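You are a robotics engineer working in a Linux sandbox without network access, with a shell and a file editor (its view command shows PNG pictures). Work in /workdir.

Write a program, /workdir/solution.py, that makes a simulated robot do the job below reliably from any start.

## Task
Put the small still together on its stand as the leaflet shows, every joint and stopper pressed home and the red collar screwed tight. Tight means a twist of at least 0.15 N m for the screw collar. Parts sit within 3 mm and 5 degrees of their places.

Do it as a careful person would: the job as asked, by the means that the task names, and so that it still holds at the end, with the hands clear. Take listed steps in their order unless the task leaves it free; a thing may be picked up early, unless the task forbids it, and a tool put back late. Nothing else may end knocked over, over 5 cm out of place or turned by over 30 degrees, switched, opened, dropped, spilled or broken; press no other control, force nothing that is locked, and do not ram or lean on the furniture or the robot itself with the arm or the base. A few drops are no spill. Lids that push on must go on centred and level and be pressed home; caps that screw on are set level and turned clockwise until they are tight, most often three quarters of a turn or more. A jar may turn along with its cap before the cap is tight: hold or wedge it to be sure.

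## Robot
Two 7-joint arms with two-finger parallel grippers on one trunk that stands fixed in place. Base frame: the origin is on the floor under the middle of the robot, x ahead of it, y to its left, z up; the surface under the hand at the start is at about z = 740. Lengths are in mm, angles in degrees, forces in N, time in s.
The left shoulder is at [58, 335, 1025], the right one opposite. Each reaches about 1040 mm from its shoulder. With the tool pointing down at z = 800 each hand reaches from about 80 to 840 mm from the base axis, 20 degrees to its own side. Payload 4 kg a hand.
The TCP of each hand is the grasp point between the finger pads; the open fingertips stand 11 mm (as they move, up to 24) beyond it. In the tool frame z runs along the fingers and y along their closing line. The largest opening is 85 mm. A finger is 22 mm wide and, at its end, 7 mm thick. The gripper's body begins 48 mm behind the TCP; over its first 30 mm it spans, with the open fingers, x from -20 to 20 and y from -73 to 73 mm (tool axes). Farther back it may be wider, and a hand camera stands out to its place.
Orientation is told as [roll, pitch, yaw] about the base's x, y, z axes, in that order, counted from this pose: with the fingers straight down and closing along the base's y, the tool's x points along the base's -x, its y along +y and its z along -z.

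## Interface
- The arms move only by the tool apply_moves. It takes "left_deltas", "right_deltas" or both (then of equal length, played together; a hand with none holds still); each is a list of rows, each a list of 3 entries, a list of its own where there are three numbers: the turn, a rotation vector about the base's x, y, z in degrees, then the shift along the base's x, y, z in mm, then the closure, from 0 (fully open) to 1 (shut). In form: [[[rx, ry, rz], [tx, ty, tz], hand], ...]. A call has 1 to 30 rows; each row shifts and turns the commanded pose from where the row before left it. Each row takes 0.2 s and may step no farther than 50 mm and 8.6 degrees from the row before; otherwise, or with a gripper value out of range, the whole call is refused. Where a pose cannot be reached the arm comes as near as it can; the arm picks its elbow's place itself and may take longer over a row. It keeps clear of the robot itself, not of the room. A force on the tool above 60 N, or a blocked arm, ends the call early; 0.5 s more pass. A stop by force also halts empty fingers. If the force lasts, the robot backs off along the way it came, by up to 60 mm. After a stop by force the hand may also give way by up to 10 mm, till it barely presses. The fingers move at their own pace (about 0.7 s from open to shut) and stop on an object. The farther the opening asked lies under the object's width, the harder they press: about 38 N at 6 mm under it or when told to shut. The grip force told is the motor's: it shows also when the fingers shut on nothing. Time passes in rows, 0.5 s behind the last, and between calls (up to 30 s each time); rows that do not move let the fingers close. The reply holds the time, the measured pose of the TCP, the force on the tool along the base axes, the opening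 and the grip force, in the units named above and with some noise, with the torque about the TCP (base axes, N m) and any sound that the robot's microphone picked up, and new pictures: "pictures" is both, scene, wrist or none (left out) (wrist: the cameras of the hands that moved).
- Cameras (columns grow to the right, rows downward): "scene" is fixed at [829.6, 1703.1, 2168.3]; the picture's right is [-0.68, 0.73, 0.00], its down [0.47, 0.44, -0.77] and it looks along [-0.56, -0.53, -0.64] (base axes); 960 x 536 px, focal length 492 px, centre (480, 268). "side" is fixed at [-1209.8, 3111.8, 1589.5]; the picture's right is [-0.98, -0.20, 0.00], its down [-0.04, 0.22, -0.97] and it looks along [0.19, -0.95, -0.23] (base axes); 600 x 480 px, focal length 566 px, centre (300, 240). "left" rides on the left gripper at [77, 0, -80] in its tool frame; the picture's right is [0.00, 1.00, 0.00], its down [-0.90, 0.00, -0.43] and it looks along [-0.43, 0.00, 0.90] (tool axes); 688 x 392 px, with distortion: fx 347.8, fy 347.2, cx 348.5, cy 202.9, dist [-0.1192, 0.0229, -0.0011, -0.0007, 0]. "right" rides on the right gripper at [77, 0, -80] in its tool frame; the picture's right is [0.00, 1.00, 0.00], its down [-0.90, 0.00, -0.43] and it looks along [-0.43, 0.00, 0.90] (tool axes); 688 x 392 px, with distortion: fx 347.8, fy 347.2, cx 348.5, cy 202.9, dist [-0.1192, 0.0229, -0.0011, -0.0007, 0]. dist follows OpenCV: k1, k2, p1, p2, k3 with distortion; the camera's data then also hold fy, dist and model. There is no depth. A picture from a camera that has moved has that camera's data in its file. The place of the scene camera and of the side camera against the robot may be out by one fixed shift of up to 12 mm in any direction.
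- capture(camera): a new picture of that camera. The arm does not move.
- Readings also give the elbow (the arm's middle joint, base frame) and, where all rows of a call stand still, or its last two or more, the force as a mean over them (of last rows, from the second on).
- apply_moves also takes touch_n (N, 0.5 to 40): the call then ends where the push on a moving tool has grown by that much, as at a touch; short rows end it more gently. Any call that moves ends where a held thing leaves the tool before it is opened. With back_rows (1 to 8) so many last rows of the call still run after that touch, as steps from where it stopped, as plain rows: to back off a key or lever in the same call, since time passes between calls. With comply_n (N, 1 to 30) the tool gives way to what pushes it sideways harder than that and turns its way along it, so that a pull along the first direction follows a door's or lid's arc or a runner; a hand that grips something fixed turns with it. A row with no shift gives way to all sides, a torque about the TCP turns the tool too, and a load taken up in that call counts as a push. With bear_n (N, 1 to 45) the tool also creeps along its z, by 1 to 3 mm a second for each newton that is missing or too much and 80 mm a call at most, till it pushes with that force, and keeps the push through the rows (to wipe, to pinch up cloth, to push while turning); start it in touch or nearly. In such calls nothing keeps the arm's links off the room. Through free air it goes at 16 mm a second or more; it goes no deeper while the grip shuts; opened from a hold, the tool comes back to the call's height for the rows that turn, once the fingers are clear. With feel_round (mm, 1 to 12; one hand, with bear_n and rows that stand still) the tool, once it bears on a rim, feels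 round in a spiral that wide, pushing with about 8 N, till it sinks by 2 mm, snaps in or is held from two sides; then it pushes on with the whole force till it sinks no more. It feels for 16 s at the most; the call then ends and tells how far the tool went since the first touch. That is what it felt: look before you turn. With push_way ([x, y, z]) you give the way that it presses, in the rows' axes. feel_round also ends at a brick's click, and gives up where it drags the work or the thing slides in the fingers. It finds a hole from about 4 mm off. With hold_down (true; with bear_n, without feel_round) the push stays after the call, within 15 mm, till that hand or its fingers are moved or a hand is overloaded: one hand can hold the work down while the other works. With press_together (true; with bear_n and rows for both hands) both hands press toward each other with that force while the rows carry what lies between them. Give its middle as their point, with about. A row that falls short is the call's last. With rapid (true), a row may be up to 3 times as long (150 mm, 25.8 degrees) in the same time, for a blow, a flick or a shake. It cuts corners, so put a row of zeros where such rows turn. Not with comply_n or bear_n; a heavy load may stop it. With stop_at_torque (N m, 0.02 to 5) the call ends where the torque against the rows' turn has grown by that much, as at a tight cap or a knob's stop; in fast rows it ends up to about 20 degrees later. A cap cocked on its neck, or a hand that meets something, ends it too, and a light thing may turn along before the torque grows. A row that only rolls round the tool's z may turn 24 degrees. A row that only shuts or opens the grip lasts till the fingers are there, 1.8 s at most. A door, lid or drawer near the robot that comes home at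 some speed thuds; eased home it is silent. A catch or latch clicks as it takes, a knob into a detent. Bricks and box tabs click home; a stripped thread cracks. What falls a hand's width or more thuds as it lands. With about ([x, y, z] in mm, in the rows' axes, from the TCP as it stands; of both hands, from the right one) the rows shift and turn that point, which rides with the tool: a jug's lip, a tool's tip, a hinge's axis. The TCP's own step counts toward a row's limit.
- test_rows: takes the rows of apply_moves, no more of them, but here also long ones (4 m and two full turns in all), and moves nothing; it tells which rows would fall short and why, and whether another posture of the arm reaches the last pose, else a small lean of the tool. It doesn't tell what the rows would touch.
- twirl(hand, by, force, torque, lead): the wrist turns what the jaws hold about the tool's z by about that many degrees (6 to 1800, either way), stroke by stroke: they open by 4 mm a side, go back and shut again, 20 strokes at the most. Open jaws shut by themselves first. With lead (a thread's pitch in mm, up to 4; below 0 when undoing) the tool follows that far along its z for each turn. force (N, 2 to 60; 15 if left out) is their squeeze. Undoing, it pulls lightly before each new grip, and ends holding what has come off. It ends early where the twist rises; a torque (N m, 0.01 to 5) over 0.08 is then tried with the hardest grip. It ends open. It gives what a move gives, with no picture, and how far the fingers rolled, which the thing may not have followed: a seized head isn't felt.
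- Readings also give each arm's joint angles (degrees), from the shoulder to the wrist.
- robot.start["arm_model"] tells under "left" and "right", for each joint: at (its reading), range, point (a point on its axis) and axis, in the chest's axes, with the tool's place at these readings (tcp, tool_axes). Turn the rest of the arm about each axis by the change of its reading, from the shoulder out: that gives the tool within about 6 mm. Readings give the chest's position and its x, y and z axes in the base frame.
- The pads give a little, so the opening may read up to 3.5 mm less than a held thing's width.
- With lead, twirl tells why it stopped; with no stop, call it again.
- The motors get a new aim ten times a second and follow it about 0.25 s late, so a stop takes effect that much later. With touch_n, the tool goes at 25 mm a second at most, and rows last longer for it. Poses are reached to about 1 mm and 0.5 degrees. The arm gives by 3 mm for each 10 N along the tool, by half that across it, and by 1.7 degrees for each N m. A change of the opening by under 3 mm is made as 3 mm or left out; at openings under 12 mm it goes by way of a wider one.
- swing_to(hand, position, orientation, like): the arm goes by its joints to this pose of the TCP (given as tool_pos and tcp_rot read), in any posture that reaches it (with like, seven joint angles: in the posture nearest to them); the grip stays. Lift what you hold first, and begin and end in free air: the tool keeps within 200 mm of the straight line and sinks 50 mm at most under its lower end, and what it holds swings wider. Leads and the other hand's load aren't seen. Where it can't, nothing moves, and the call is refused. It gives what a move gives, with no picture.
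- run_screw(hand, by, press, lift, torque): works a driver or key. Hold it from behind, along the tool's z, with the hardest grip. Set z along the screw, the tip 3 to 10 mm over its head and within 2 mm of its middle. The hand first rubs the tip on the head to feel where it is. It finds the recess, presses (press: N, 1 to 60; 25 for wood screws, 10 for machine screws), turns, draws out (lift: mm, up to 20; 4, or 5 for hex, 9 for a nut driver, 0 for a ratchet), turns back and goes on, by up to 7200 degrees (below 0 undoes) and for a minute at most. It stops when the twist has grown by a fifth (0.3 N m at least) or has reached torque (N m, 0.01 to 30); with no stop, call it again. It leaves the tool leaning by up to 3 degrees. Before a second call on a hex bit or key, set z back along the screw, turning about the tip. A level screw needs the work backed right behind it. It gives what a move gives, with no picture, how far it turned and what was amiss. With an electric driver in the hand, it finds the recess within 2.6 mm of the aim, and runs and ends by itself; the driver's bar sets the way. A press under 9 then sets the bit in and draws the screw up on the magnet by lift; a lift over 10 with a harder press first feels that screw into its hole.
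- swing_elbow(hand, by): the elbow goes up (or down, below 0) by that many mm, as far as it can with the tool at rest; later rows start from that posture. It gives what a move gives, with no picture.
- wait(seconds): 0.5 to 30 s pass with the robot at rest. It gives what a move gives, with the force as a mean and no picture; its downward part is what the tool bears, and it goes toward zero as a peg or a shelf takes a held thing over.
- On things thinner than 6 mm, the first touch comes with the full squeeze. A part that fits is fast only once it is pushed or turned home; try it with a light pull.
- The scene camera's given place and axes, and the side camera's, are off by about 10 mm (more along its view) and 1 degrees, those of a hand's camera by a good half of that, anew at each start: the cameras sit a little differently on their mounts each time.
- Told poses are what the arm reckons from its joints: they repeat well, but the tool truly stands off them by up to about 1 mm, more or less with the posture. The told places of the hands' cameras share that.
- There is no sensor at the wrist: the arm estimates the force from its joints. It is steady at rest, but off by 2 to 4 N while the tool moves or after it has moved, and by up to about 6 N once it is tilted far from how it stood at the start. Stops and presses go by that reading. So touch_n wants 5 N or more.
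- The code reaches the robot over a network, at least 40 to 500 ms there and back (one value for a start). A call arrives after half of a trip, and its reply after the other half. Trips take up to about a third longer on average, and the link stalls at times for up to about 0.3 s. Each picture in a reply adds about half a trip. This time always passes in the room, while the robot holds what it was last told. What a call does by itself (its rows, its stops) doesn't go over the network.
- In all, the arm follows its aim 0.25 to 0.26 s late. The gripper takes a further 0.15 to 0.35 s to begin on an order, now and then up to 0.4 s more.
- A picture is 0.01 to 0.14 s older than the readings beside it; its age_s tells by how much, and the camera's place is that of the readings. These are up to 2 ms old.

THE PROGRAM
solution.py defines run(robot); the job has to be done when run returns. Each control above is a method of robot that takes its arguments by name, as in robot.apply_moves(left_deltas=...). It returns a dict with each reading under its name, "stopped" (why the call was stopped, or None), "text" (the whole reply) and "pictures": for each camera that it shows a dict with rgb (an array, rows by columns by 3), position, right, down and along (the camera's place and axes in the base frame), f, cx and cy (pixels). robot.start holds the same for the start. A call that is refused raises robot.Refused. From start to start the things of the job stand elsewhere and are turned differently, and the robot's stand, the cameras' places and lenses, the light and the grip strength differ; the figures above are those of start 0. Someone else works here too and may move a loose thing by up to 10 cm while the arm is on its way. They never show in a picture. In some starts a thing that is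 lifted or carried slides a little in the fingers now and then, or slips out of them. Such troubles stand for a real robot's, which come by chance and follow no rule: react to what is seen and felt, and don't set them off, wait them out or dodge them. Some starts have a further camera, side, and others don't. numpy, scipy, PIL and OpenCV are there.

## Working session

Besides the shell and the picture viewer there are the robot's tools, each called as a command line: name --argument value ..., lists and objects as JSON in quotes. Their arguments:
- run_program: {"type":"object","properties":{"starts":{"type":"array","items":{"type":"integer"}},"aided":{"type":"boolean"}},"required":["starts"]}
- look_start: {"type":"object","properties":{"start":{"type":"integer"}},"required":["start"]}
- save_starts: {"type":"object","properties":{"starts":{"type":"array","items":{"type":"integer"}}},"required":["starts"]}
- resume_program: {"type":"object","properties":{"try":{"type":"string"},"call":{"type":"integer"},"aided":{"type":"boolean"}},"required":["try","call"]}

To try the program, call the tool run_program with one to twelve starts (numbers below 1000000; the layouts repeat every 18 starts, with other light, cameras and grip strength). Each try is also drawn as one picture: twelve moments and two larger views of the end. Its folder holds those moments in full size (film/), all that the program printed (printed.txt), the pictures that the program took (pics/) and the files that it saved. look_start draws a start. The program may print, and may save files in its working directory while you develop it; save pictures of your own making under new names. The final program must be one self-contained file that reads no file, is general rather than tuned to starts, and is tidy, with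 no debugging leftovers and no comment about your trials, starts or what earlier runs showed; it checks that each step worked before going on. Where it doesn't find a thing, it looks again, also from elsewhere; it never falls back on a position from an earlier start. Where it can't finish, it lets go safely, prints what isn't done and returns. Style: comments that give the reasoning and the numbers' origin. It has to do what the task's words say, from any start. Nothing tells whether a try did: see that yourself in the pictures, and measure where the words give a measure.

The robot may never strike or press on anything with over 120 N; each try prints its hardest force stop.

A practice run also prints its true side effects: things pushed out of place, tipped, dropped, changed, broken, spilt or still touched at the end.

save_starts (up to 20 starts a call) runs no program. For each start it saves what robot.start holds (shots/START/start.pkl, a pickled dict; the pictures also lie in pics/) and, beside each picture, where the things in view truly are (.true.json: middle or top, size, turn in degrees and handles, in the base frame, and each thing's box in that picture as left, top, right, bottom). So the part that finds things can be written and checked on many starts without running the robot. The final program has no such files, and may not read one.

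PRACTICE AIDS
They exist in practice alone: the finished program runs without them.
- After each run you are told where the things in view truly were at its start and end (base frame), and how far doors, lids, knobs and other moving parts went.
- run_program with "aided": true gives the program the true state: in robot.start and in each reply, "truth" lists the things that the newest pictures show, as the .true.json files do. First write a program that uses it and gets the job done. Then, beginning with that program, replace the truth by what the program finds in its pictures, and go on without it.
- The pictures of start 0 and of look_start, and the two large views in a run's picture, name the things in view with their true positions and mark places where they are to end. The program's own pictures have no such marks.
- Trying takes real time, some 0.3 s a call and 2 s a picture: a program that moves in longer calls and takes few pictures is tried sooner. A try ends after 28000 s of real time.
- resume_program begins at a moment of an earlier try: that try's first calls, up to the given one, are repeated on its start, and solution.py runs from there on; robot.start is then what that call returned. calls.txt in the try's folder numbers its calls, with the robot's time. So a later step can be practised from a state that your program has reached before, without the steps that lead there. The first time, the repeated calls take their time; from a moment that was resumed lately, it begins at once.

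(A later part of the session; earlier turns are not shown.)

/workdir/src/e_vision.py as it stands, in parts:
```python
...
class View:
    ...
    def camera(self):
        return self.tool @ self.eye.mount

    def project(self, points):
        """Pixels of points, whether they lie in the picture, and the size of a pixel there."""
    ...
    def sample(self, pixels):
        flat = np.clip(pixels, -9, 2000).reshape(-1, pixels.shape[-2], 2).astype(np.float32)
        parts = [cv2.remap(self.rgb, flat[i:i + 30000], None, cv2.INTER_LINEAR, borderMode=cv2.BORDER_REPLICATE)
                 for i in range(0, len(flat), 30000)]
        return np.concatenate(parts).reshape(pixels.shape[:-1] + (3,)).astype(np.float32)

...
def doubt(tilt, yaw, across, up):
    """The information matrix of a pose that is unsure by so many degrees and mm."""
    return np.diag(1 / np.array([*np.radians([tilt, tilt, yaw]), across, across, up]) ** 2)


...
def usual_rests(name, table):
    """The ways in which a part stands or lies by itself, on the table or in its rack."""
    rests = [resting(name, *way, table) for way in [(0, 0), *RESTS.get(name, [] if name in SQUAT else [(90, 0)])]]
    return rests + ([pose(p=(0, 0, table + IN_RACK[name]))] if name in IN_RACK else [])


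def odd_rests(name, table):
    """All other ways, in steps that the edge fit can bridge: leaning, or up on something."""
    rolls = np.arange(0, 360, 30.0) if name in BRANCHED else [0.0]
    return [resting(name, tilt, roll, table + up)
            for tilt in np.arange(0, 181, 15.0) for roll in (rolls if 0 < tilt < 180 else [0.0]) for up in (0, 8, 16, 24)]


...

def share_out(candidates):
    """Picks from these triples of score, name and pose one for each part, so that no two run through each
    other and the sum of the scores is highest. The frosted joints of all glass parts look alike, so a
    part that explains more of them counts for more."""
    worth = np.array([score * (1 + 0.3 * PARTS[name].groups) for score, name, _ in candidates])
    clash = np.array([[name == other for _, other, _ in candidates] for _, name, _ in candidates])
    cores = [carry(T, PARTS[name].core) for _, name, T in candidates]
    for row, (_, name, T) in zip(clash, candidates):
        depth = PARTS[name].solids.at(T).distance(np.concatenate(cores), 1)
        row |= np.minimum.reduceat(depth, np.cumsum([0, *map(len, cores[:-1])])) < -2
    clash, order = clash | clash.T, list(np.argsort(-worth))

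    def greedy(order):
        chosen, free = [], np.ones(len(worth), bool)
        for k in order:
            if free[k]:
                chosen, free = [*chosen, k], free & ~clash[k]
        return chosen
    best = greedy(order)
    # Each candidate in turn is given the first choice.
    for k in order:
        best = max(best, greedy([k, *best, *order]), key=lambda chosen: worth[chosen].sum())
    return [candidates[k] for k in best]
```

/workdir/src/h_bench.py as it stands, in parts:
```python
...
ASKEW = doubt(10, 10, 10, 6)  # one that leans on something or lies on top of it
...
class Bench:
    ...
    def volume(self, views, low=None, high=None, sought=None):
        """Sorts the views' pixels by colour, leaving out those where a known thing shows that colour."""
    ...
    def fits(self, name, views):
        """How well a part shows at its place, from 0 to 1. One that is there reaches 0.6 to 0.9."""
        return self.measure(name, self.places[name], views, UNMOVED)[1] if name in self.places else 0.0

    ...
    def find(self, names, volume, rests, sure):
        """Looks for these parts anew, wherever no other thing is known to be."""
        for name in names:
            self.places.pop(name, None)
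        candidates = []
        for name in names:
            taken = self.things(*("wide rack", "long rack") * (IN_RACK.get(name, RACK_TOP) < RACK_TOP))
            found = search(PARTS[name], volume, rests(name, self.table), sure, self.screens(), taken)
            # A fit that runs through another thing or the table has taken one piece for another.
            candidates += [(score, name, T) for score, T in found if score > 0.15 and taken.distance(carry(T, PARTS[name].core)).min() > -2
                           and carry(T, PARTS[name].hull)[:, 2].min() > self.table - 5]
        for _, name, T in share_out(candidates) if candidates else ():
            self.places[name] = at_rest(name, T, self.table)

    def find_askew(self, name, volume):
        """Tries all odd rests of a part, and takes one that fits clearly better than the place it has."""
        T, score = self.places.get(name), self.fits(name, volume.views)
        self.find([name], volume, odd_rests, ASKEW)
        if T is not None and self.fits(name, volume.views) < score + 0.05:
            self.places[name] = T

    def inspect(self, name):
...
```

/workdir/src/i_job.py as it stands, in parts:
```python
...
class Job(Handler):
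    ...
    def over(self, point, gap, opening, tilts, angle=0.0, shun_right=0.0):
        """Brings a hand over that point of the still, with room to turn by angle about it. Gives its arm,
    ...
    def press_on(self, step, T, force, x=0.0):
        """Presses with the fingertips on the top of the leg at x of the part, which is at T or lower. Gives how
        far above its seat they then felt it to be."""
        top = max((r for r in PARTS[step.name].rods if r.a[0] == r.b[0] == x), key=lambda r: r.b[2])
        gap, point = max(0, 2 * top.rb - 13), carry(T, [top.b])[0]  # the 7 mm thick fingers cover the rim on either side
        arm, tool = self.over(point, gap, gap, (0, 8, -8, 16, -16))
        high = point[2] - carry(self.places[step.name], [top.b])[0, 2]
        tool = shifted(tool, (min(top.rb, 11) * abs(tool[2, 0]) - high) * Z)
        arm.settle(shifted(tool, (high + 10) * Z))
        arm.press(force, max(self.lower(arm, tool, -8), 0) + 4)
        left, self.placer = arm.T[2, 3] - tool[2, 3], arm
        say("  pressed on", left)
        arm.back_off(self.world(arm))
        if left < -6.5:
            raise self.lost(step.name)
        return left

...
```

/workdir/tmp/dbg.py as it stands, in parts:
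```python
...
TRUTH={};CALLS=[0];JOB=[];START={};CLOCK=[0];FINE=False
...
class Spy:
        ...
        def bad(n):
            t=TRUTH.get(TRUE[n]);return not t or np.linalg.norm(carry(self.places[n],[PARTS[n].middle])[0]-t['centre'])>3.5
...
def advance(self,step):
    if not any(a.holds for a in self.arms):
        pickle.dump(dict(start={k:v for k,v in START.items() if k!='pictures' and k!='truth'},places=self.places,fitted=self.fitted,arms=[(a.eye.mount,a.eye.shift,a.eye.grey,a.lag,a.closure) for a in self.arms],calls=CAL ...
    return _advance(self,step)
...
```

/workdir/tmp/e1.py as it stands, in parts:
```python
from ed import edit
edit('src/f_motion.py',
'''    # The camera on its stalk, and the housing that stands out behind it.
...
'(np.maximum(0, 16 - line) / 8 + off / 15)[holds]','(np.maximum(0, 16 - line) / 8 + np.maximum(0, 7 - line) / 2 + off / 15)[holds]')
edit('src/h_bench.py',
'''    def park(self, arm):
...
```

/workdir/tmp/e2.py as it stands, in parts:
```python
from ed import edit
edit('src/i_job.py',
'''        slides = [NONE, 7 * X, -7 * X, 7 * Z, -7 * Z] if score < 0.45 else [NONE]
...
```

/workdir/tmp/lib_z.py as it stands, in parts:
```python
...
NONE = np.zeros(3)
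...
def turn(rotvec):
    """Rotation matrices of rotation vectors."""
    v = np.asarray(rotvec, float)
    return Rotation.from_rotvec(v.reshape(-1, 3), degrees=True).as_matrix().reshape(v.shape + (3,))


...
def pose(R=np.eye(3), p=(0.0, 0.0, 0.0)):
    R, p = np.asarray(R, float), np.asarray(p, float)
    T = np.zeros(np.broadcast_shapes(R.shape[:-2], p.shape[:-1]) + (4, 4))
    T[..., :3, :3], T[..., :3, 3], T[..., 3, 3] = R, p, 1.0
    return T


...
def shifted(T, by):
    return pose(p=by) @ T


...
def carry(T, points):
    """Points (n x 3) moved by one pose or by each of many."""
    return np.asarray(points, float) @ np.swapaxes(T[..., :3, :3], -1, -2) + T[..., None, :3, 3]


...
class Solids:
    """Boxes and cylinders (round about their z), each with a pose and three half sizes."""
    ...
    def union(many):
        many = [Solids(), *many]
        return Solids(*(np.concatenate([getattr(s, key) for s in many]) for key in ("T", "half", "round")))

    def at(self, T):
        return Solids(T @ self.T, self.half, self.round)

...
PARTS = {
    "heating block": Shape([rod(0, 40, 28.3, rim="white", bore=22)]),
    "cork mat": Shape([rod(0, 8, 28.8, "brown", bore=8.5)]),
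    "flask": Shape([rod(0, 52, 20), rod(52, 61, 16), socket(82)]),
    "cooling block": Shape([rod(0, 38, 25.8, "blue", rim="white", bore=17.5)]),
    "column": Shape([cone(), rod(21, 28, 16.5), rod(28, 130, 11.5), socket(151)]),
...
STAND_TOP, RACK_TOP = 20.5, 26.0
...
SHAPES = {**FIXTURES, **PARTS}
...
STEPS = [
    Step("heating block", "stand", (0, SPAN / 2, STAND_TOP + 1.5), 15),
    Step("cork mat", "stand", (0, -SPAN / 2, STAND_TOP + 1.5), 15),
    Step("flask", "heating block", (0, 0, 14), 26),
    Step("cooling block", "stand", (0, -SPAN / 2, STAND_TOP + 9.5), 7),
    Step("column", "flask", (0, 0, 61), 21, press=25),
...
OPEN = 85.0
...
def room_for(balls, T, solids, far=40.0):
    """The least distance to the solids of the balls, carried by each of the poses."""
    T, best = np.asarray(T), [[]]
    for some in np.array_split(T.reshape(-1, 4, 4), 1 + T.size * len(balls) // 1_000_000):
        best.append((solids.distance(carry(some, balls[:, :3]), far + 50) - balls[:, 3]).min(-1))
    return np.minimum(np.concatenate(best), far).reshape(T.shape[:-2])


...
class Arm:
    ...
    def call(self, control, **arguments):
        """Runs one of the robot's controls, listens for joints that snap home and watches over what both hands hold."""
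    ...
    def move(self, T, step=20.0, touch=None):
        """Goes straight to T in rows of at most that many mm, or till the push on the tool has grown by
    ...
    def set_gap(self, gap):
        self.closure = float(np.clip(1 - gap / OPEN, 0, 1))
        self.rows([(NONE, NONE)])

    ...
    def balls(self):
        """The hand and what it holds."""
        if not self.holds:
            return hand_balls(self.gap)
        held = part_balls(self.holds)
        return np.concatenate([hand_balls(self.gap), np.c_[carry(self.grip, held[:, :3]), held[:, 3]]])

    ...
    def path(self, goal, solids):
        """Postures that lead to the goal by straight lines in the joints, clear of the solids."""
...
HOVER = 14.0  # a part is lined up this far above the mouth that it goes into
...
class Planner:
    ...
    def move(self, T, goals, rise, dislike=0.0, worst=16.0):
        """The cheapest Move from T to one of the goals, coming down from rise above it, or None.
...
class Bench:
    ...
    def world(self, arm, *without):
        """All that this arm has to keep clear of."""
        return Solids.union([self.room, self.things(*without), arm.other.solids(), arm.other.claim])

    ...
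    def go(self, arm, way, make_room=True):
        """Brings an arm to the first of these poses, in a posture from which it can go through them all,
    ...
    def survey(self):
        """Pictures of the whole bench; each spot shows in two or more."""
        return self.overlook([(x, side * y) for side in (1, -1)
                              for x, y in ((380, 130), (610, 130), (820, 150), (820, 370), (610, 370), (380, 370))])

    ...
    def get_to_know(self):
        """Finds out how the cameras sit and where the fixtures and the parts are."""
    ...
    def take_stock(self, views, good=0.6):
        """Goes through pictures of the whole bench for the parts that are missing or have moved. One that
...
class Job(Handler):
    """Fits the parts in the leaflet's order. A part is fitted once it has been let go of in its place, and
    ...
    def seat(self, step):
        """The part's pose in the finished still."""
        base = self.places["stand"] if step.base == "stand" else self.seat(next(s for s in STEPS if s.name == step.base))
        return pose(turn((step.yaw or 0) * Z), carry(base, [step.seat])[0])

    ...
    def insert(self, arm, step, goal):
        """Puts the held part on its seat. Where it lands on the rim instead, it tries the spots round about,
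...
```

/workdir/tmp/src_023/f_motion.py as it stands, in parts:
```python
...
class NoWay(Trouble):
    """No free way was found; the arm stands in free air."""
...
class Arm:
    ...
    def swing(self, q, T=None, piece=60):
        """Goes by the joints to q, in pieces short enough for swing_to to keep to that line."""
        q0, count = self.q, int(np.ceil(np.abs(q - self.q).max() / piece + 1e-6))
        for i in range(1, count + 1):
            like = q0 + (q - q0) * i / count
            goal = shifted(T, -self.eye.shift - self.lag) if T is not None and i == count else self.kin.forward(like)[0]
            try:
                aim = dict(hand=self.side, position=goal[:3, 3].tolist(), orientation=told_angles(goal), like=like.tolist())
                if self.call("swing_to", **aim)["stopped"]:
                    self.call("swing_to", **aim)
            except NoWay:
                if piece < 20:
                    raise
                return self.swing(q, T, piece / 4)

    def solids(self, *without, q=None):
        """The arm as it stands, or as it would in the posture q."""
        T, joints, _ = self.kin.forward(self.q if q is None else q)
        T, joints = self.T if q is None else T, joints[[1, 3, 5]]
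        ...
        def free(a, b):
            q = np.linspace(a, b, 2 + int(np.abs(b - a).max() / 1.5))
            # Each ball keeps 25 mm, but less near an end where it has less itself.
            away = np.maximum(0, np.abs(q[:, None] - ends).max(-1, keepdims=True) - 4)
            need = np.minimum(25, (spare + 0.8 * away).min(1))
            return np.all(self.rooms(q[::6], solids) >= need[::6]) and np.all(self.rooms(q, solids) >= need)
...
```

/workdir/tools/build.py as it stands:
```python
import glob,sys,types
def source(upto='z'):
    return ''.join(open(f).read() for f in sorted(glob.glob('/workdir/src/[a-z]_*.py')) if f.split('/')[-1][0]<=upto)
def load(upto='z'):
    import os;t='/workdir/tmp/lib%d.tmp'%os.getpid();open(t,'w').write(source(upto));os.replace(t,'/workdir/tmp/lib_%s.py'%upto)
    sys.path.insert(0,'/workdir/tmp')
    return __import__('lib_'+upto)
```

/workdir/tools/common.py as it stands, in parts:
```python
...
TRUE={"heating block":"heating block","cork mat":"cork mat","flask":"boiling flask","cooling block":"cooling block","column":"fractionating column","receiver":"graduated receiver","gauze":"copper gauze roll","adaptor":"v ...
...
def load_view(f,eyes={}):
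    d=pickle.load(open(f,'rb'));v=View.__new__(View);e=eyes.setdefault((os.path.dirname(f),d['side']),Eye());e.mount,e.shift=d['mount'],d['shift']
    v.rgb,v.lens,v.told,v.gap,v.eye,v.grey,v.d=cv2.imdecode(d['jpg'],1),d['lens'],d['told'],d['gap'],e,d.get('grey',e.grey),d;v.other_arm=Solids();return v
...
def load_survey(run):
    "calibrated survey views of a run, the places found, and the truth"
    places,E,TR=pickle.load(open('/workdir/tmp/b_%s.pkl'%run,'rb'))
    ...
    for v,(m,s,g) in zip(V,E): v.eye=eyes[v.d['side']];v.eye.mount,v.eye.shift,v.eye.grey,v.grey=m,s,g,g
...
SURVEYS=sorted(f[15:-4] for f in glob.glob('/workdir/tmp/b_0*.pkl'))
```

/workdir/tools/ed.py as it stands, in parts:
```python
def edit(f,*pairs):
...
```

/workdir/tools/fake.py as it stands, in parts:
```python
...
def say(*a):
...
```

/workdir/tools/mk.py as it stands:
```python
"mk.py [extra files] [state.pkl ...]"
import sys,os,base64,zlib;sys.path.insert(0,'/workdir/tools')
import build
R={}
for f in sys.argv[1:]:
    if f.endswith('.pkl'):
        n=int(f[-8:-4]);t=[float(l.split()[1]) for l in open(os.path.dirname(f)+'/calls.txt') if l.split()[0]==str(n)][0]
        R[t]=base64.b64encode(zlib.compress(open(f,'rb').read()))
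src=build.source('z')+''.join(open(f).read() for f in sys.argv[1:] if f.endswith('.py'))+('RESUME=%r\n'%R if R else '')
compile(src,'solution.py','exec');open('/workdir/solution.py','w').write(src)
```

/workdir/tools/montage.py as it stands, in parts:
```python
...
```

```bash
cd /workdir; cat > tmp/e9.py <<'E'
from ed import edit
edit('src/f_motion.py',
'''                return self.swing(q, T, piece / 4)
''',
'''                return self.swing(q, T, piece / 4)
            # swing_to takes another posture where it dislikes this one; the way on from there isn't known to be free.
            if np.abs(self.q - like).max() > 30:
                raise NoWay(f"the {self.side} arm took another posture")
''')
edit('src/i_job.py',
'''        gap, point = max(0, 2 * top.rb - 13), carry(T, [top.b])[0]  # the 7 mm thick fingers cover the rim on either side
        arm, tool = self.over(point, gap, gap, (0, 8, -8, 16, -16))
        high = point[2] - carry(self.places[step.name], [top.b])[0, 2]
''',
'''        gap, point = max(0, 2 * top.rb - 13), carry(T, [top.b])[0]  # the 7 mm thick fingers cover the rim on either side
        seated = carry(self.places[step.name], [top.b])[0, 2]
        high = max(0, point[2] - seated)
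        arm, tool = self.over(np.append(point[:2], seated + high), gap, gap, (0, 8, -8, 16, -16))
''')
edit('src/e_vision.py',
'''def odd_rests(name, table):''',
'''def raised_rests(name, table):
    """The same on top of a rack or the stand."""
    return usual_rests(name, table + (RACK_TOP + STAND_TOP) / 2)


def odd_rests(name, table):''',
'''def share_out(candidates):''',
'''def both_ways(score, T, views):
    """Of the receiver only the socket has clear edges, and that is the same from both ends. Gives the find and
    its mirror image, weighted by how much the body's rings of graduation make the pictures ripple there."""
    if T[2, 2] > 0.8:
        return [(score, T)]
    socket_, ripple = PARTS["receiver"].rods[1], np.full(2, 1e-3)
    ways = T @ pose(turn([NONE, 180 * X]), [NONE, socket_.a + socket_.b])
    for view in views:
        pixels, inside, _ = view.project(carry(ways, np.outer(np.arange(0, 40, 1.0), Z)))
        # One strong edge of some other thing mustn't count for more than a ring.
        ripple += inside.all() * np.minimum(np.abs(np.diff(np.log(view.sample(pixels)[..., 0] + 10), 2)), 0.1).sum(1)
    return list(zip(score * ripple / ripple.max(), ways))


def share_out(candidates):''')
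edit('src/h_bench.py',
'''            # A fit that runs through another''',
'''            if name == "receiver":
                found = [way for score, T in found for way in both_ways(score, T, volume.views)]
            # A fit that runs through another''',
'''        """Tries all odd rests of a part, and takes one that fits clearly better than the place it has."""
        T, score = self.places.get(name), self.fits(name, volume.views)
        self.find([name], volume, odd_rests, ASKEW)
        if T is not None and self.fits(name, volume.views) < score + 0.05:
            self.places[name] = T
''',
'''        """Tries the other rests of a part, and takes one that fits clearly better than the place it has."""
        for rests in (raised_rests, odd_rests):
            T, score = self.places.get(name), self.fits(name, volume.views)
            self.find([name], volume, rests, ASKEW)
            if T is not None and self.fits(name, volume.views) < score + 0.05:
                self.places[name] = T
''')
E
PYTHONPATH=tools python tmp/e9.py; cat >> tmp/t31.py <<'E'
        print('  ways',[round(s,2) for s,_ in both_ways(1,T,W)],[round(s,2) for s,_ in both_ways(1,T,V)])
E
timeout 500 python tmp/t31.py; cat tmp/allsurv.py; cat tmp/exp.py | head -40
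```

```text
survey (array([ 579., -195.,  780.]), 89, np.float64(0.64)) []
 unmoved 0.564229025834799 0.5652273801430059
 inspect (array([ 579., -194.,  780.]), 89, np.float64(0.57))
  flipped 0.6083560273027563 0.5978681102619867 true 0.5889730071460296 0.6423216143466833
  ways [np.float64(1.0), np.float64(0.12)] [np.float64(1.0), np.float64(0.13)]
survey (array([ 590., -221.,  797.]), 125, np.float64(0.45)) ['receiver']
 unmoved 0.36353535840573886 0.34376180372484827
 inspect (array([ 578., -196.,  781.]), 91, np.float64(0.59))
  flipped 0.6094334447511079 0.6015460154296839 true 0.5875275277505467 0.6489938428279667
  ways [np.float64(1.0), np.float64(0.14)] [np.float64(1.0), np.float64(0.09)]
survey (array([ 590., -221.,  796.]), 125, np.float64(0.44)) ['receiver']
 unmoved 0.33285572825031545 0.3502825680446231
 inspect (array([ 578., -195.,  781.]), 90, np.float64(0.58))
  flipped 0.6087707780921596 0.6209893434572971 true 0.5833438390815733 0.6596828447455371
  ways [np.float64(1.0), np.float64(0.14)] [np.float64(1.0), np.float64(0.11)]
import sys;sys.path.insert(0,'/workdir/tools')
from survey import *
for d in sys.argv[1:]:
    try: b,V,TR=replay(d)
    except Exception as e: print(d,repr(e));continue
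    pickle.dump((b.places,[(v.eye.mount,v.eye.shift,v.grey) for v in V],TR),open('tmp/b_%s.pkl'%d[5:],'wb'))
    print(d,flush=True)
SQUEEZE['bush']=5.0
_insert=Job.insert
def insert(self,arm,step,goal):
    if step.name=='bush' and not hasattr(self,'did'):
        self.did=1
        say('squeeze',arm.gap,arm.squeeze)
        seated,mouth=self.line_up(arm,step,goal)
        start=shifted(seated,(step.depth+4)*Z)
        arm.settle(shifted(start,5*Z))
        for r in (1.5,2.2):
          for a in (0,90,180,270,45,225):
            d=r*level(a)
            arm.settle(shifted(start,d));l=self.lower(arm,shifted(seated,d),-3);self.view(arm)
            t=TRUTH['sealing bush'];b=TRUTH['still bridge'];arm.move(shifted(start,d),step=2);self.view(arm)
            say('trial',r,a,l,t['centre'],t['tilt'],b['centre'],TRUTH['sealing bush']['tilt'],arm.gap,arm.squeeze,'closing',heading(arm.T[:3,1]))
        arm.move(shifted(start,10*Z))
    return _insert(self,arm,step,goal)
Job.insert=insert
STEPS[:]=STEPS[:14]
Job.finish=lambda s:None
```

```bash
cd /workdir; cat > tmp/t33.py <<'E'
import sys;sys.path.insert(0,'/workdir/tools')
from common import *
for run in SURVEYS:
    b,V,TR=load_survey(run);b.arms=[]
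    for n in PARTS: b.places.pop(n,None)
    t=time.time();b.take_stock(V,0.35);bad=[]
    for n in PARTS:
        tr=TR.get(TRUE[n])
        if n not in b.places: bad.append((n,'missing'))
        elif tr and np.linalg.norm(carry(b.places[n],[PARTS[n].middle])[0]-tr['centre'])>4: bad.append((n,(carry(b.places[n],[PARTS[n].middle])[0]-tr['centre']).round()))
    print(run,bad,b.weak,'bush %.2f'%b.fits('bush',V),round(time.time()-t),flush=True)
E
cat > tmp/t34.py <<'E'
"old against new white edges: parts at their known places in views where they are close"
import sys;sys.path.insert(0,'/workdir/tools')
from common import *
import types
src=''.join(open(f).read() for f in sorted(glob.glob('tmp/src_023/[a-h]_*.py')));O=types.ModuleType('O');sys.modules['O']=O;exec(src,O.__dict__)
res={}
for run in sorted(glob.glob('runs/023_*'))[:8]:
    fs=sorted(glob.glob(run+'/v*.pkl'))[20:];V=[load_view(f) for f in fs]
    for a,b in zip(V,V[1:]):
        if a.d['side']!=b.d['side'] or a.d['fitted']!=b.d['fitted']: continue
        for n in ('bush','column','condenser','bridge','thermometer','drying tube'):
            T=b.d['places'].get(n);t=b.d['truth'].get(TRUE[n])
            if T is None or not t or (n not in b.d['fitted'] and n not in('bush','thermometer')): continue
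            m=carry(T,[PARTS[n].middle])
            if not all(v.project(m)[1][0] and np.linalg.norm(v.camera[:3,3]-m)<300 for v in (a,b)): continue
            sc=Solids.union(SHAPES[k].opaque.at(P) for k,P in b.d['places'].items() if k!=n);sc=Solids(sc.T,sc.half-1.5,sc.round);r=[]
            for f in (O.best_fit,best_fit):
                F,s=f(PARTS[n],T,[a,b],doubt(1,4,3,1),sc);e=carry(F,[PARTS[n].middle])[0]-t['centre'];r+=[s,np.linalg.norm(e[:2]),e[2]]
            if r[0]>0.3: res.setdefault((n,n in b.d['fitted']),[]).append(r)
for k,r in res.items(): r=np.array(r);print(k,len(r),np.mean(r,0),np.percentile(r[:,[1,4]],90,axis=0))
E
(timeout 400 python tmp/t33.py > tmp/o1.txt 2>&1 & timeout 400 python tmp/t34.py > tmp/o2.txt 2>&1; wait); cat tmp/o1.txt tmp/o2.txt
```

```text
010_start0 [('gauze', array([-1.,  1., -4.]))] ['condenser'] bush 0.70 14
010_start12 [] [] bush 0.75 12
010_start13 [('gauze', array([-1.,  1., -4.]))] ['condenser'] bush 0.74 15
010_start8 [('gauze', array([-2., -0., -4.]))] ['gauze'] bush 0.71 13
015_start19 [] [] bush 0.73 13
015_start20 [('gauze', array([ 2.,  0., -4.]))] [] bush 0.69 14
015_start21 [('gauze', array([ 1., -0., -4.]))] [] bush 0.77 13
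015_start25 [('drying tube', array([-3., -0.,  3.]))] [] bush 0.65 13
015_start26 [] ['gauze'] bush 0.69 14
015_start27 [] [] bush 0.74 14
015_start28 [] [] bush 0.64 14
015_start31 [] [] bush 0.71 14
015_start32 [('gauze', array([-1., -0., -4.]))] [] bush 0.73 13
015_start33 [('gauze', array([ 2.,  0., -4.]))] [] bush 0.75 14
015_start34 [] ['drying tube'] bush 0.73 68
015_start35 [('gauze', array([ 1.,  1., -4.]))] [] bush 0.73 13
('column', True) 79 [ 0.53  1.47 -0.44  0.53  1.44 -0.42] [3.07 2.99]
('condenser', True) 50 [0.5  1.1  0.1  0.5  1.09 0.12] [1.68 1.66]
('drying tube', True) 17 [ 0.45  1.22 -2.46  0.45  1.22 -2.47] [2.15 2.15]
('bridge', True) 117 [ 0.51  1.39 -0.42  0.51  1.39 -0.42] [2.77 2.76]
('bush', False) 12 [0.63 1.   0.   0.64 0.99 0.  ] [1.64 1.62]
('bush', True) 21 [0.56 1.29 0.04 0.56 1.29 0.04] [2.17 2.17]
('thermometer', False) 27 [0.66 1.13 0.39 0.66 1.13 0.4 ] [1.69 1.69]
('thermometer', True) 46 [0.52 2.15 0.13 0.52 2.15 0.13] [4.75 4.76]
```

```bash
cd /workdir; cat > tmp/exp2.py <<'E'


class Dropped(Trouble): pass
_pick=Job.pick
def pick(self,name,move):
    _pick(self,name,move)
    if name!=self.target: return
    arm,rnd=move.arm,self.rnd
    step=next(s for s in STEPS if s.name==name);end=shifted(self.seat(step),(step.depth+HOVER)*Z)[:3,3]
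    for _ in range(12):
        p=carry(arm.T@arm.grip,[PARTS[name].middle])[0];f=rnd.uniform(0.05,0.85);aim=p+f*(end-p)
        if rnd.random()<0.35:
            fx=('wide rack','long rack','stand')[rnd.integers(3)];aim=carry(self.places[fx],[(rnd.uniform(-75,75),rnd.uniform(-140,140),rnd.uniform(100,160))])[0]
        T=shifted(pose(turn(rnd.normal(0,22,3)*(1,1,2))@arm.T[:3,:3],arm.T[:3,3]),aim-p)
        for up in (0,30,60):
            if room_for(arm.balls(),shifted(T,up*Z),self.world(arm))>20: break
        else: continue
        try: self.go(arm,shifted(T,up*Z));break
        except NoWay: pass
    say('DROP',name,carry(arm.T@arm.grip,[PARTS[name].middle])[0].round())
    arm.holds=None;arm.set_gap(min(OPEN,arm.gap+16));arm.call('wait',seconds=2)
    raise Dropped('dropped')
Job.pick=pick
def run(robot):
    job=Job(robot);job.target=None
    job.rnd=np.random.default_rng(int(robot.start['pictures']['left']['rgb'].sum()))
    job.get_to_know()
    for i in job.rnd.permutation(len(STEPS)):
        step=STEPS[i];job.target=step.name
        for k in range(2):
            if CLOCK[0]>1750: break
            for n in range(3):
                try: job.advance(step)
                except Dropped: break
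                except Trouble as t: say('!!',t)
                except Exception: say('!!',__import__('traceback').format_exc()[-600:])
            else:
                say('GIVE UP',step.name,k,TRUTH.get(TRUE[step.name],{}).get('centre'));break
    job.target=None
    job.take_stock(job.survey())
    pickle.dump(dict(start={k:v for k,v in START.items() if k!='pictures' and k!='truth'},places=job.places,fitted=[]),open('s9999.pkl','wb'))
E
python tools/mk.py tmp/exp2.py tmp/dbg.py; python - <<'E'
import pickle
s=pickle.load(open('/workdir/shots/0/start.pkl','rb'));print(s['pictures'].keys())
E
rm -rf tmp/src_024; cp -r src tmp/src_024; timeout 300 python tools/fake.py 1 2>&1 | tail -4
```

```text
dict_keys(['scene', 'right', 'left', 'side'])
true_up False
true_up False
true_up True
robot 1446 s, 662 calls, 128 pics, cpu 124
```

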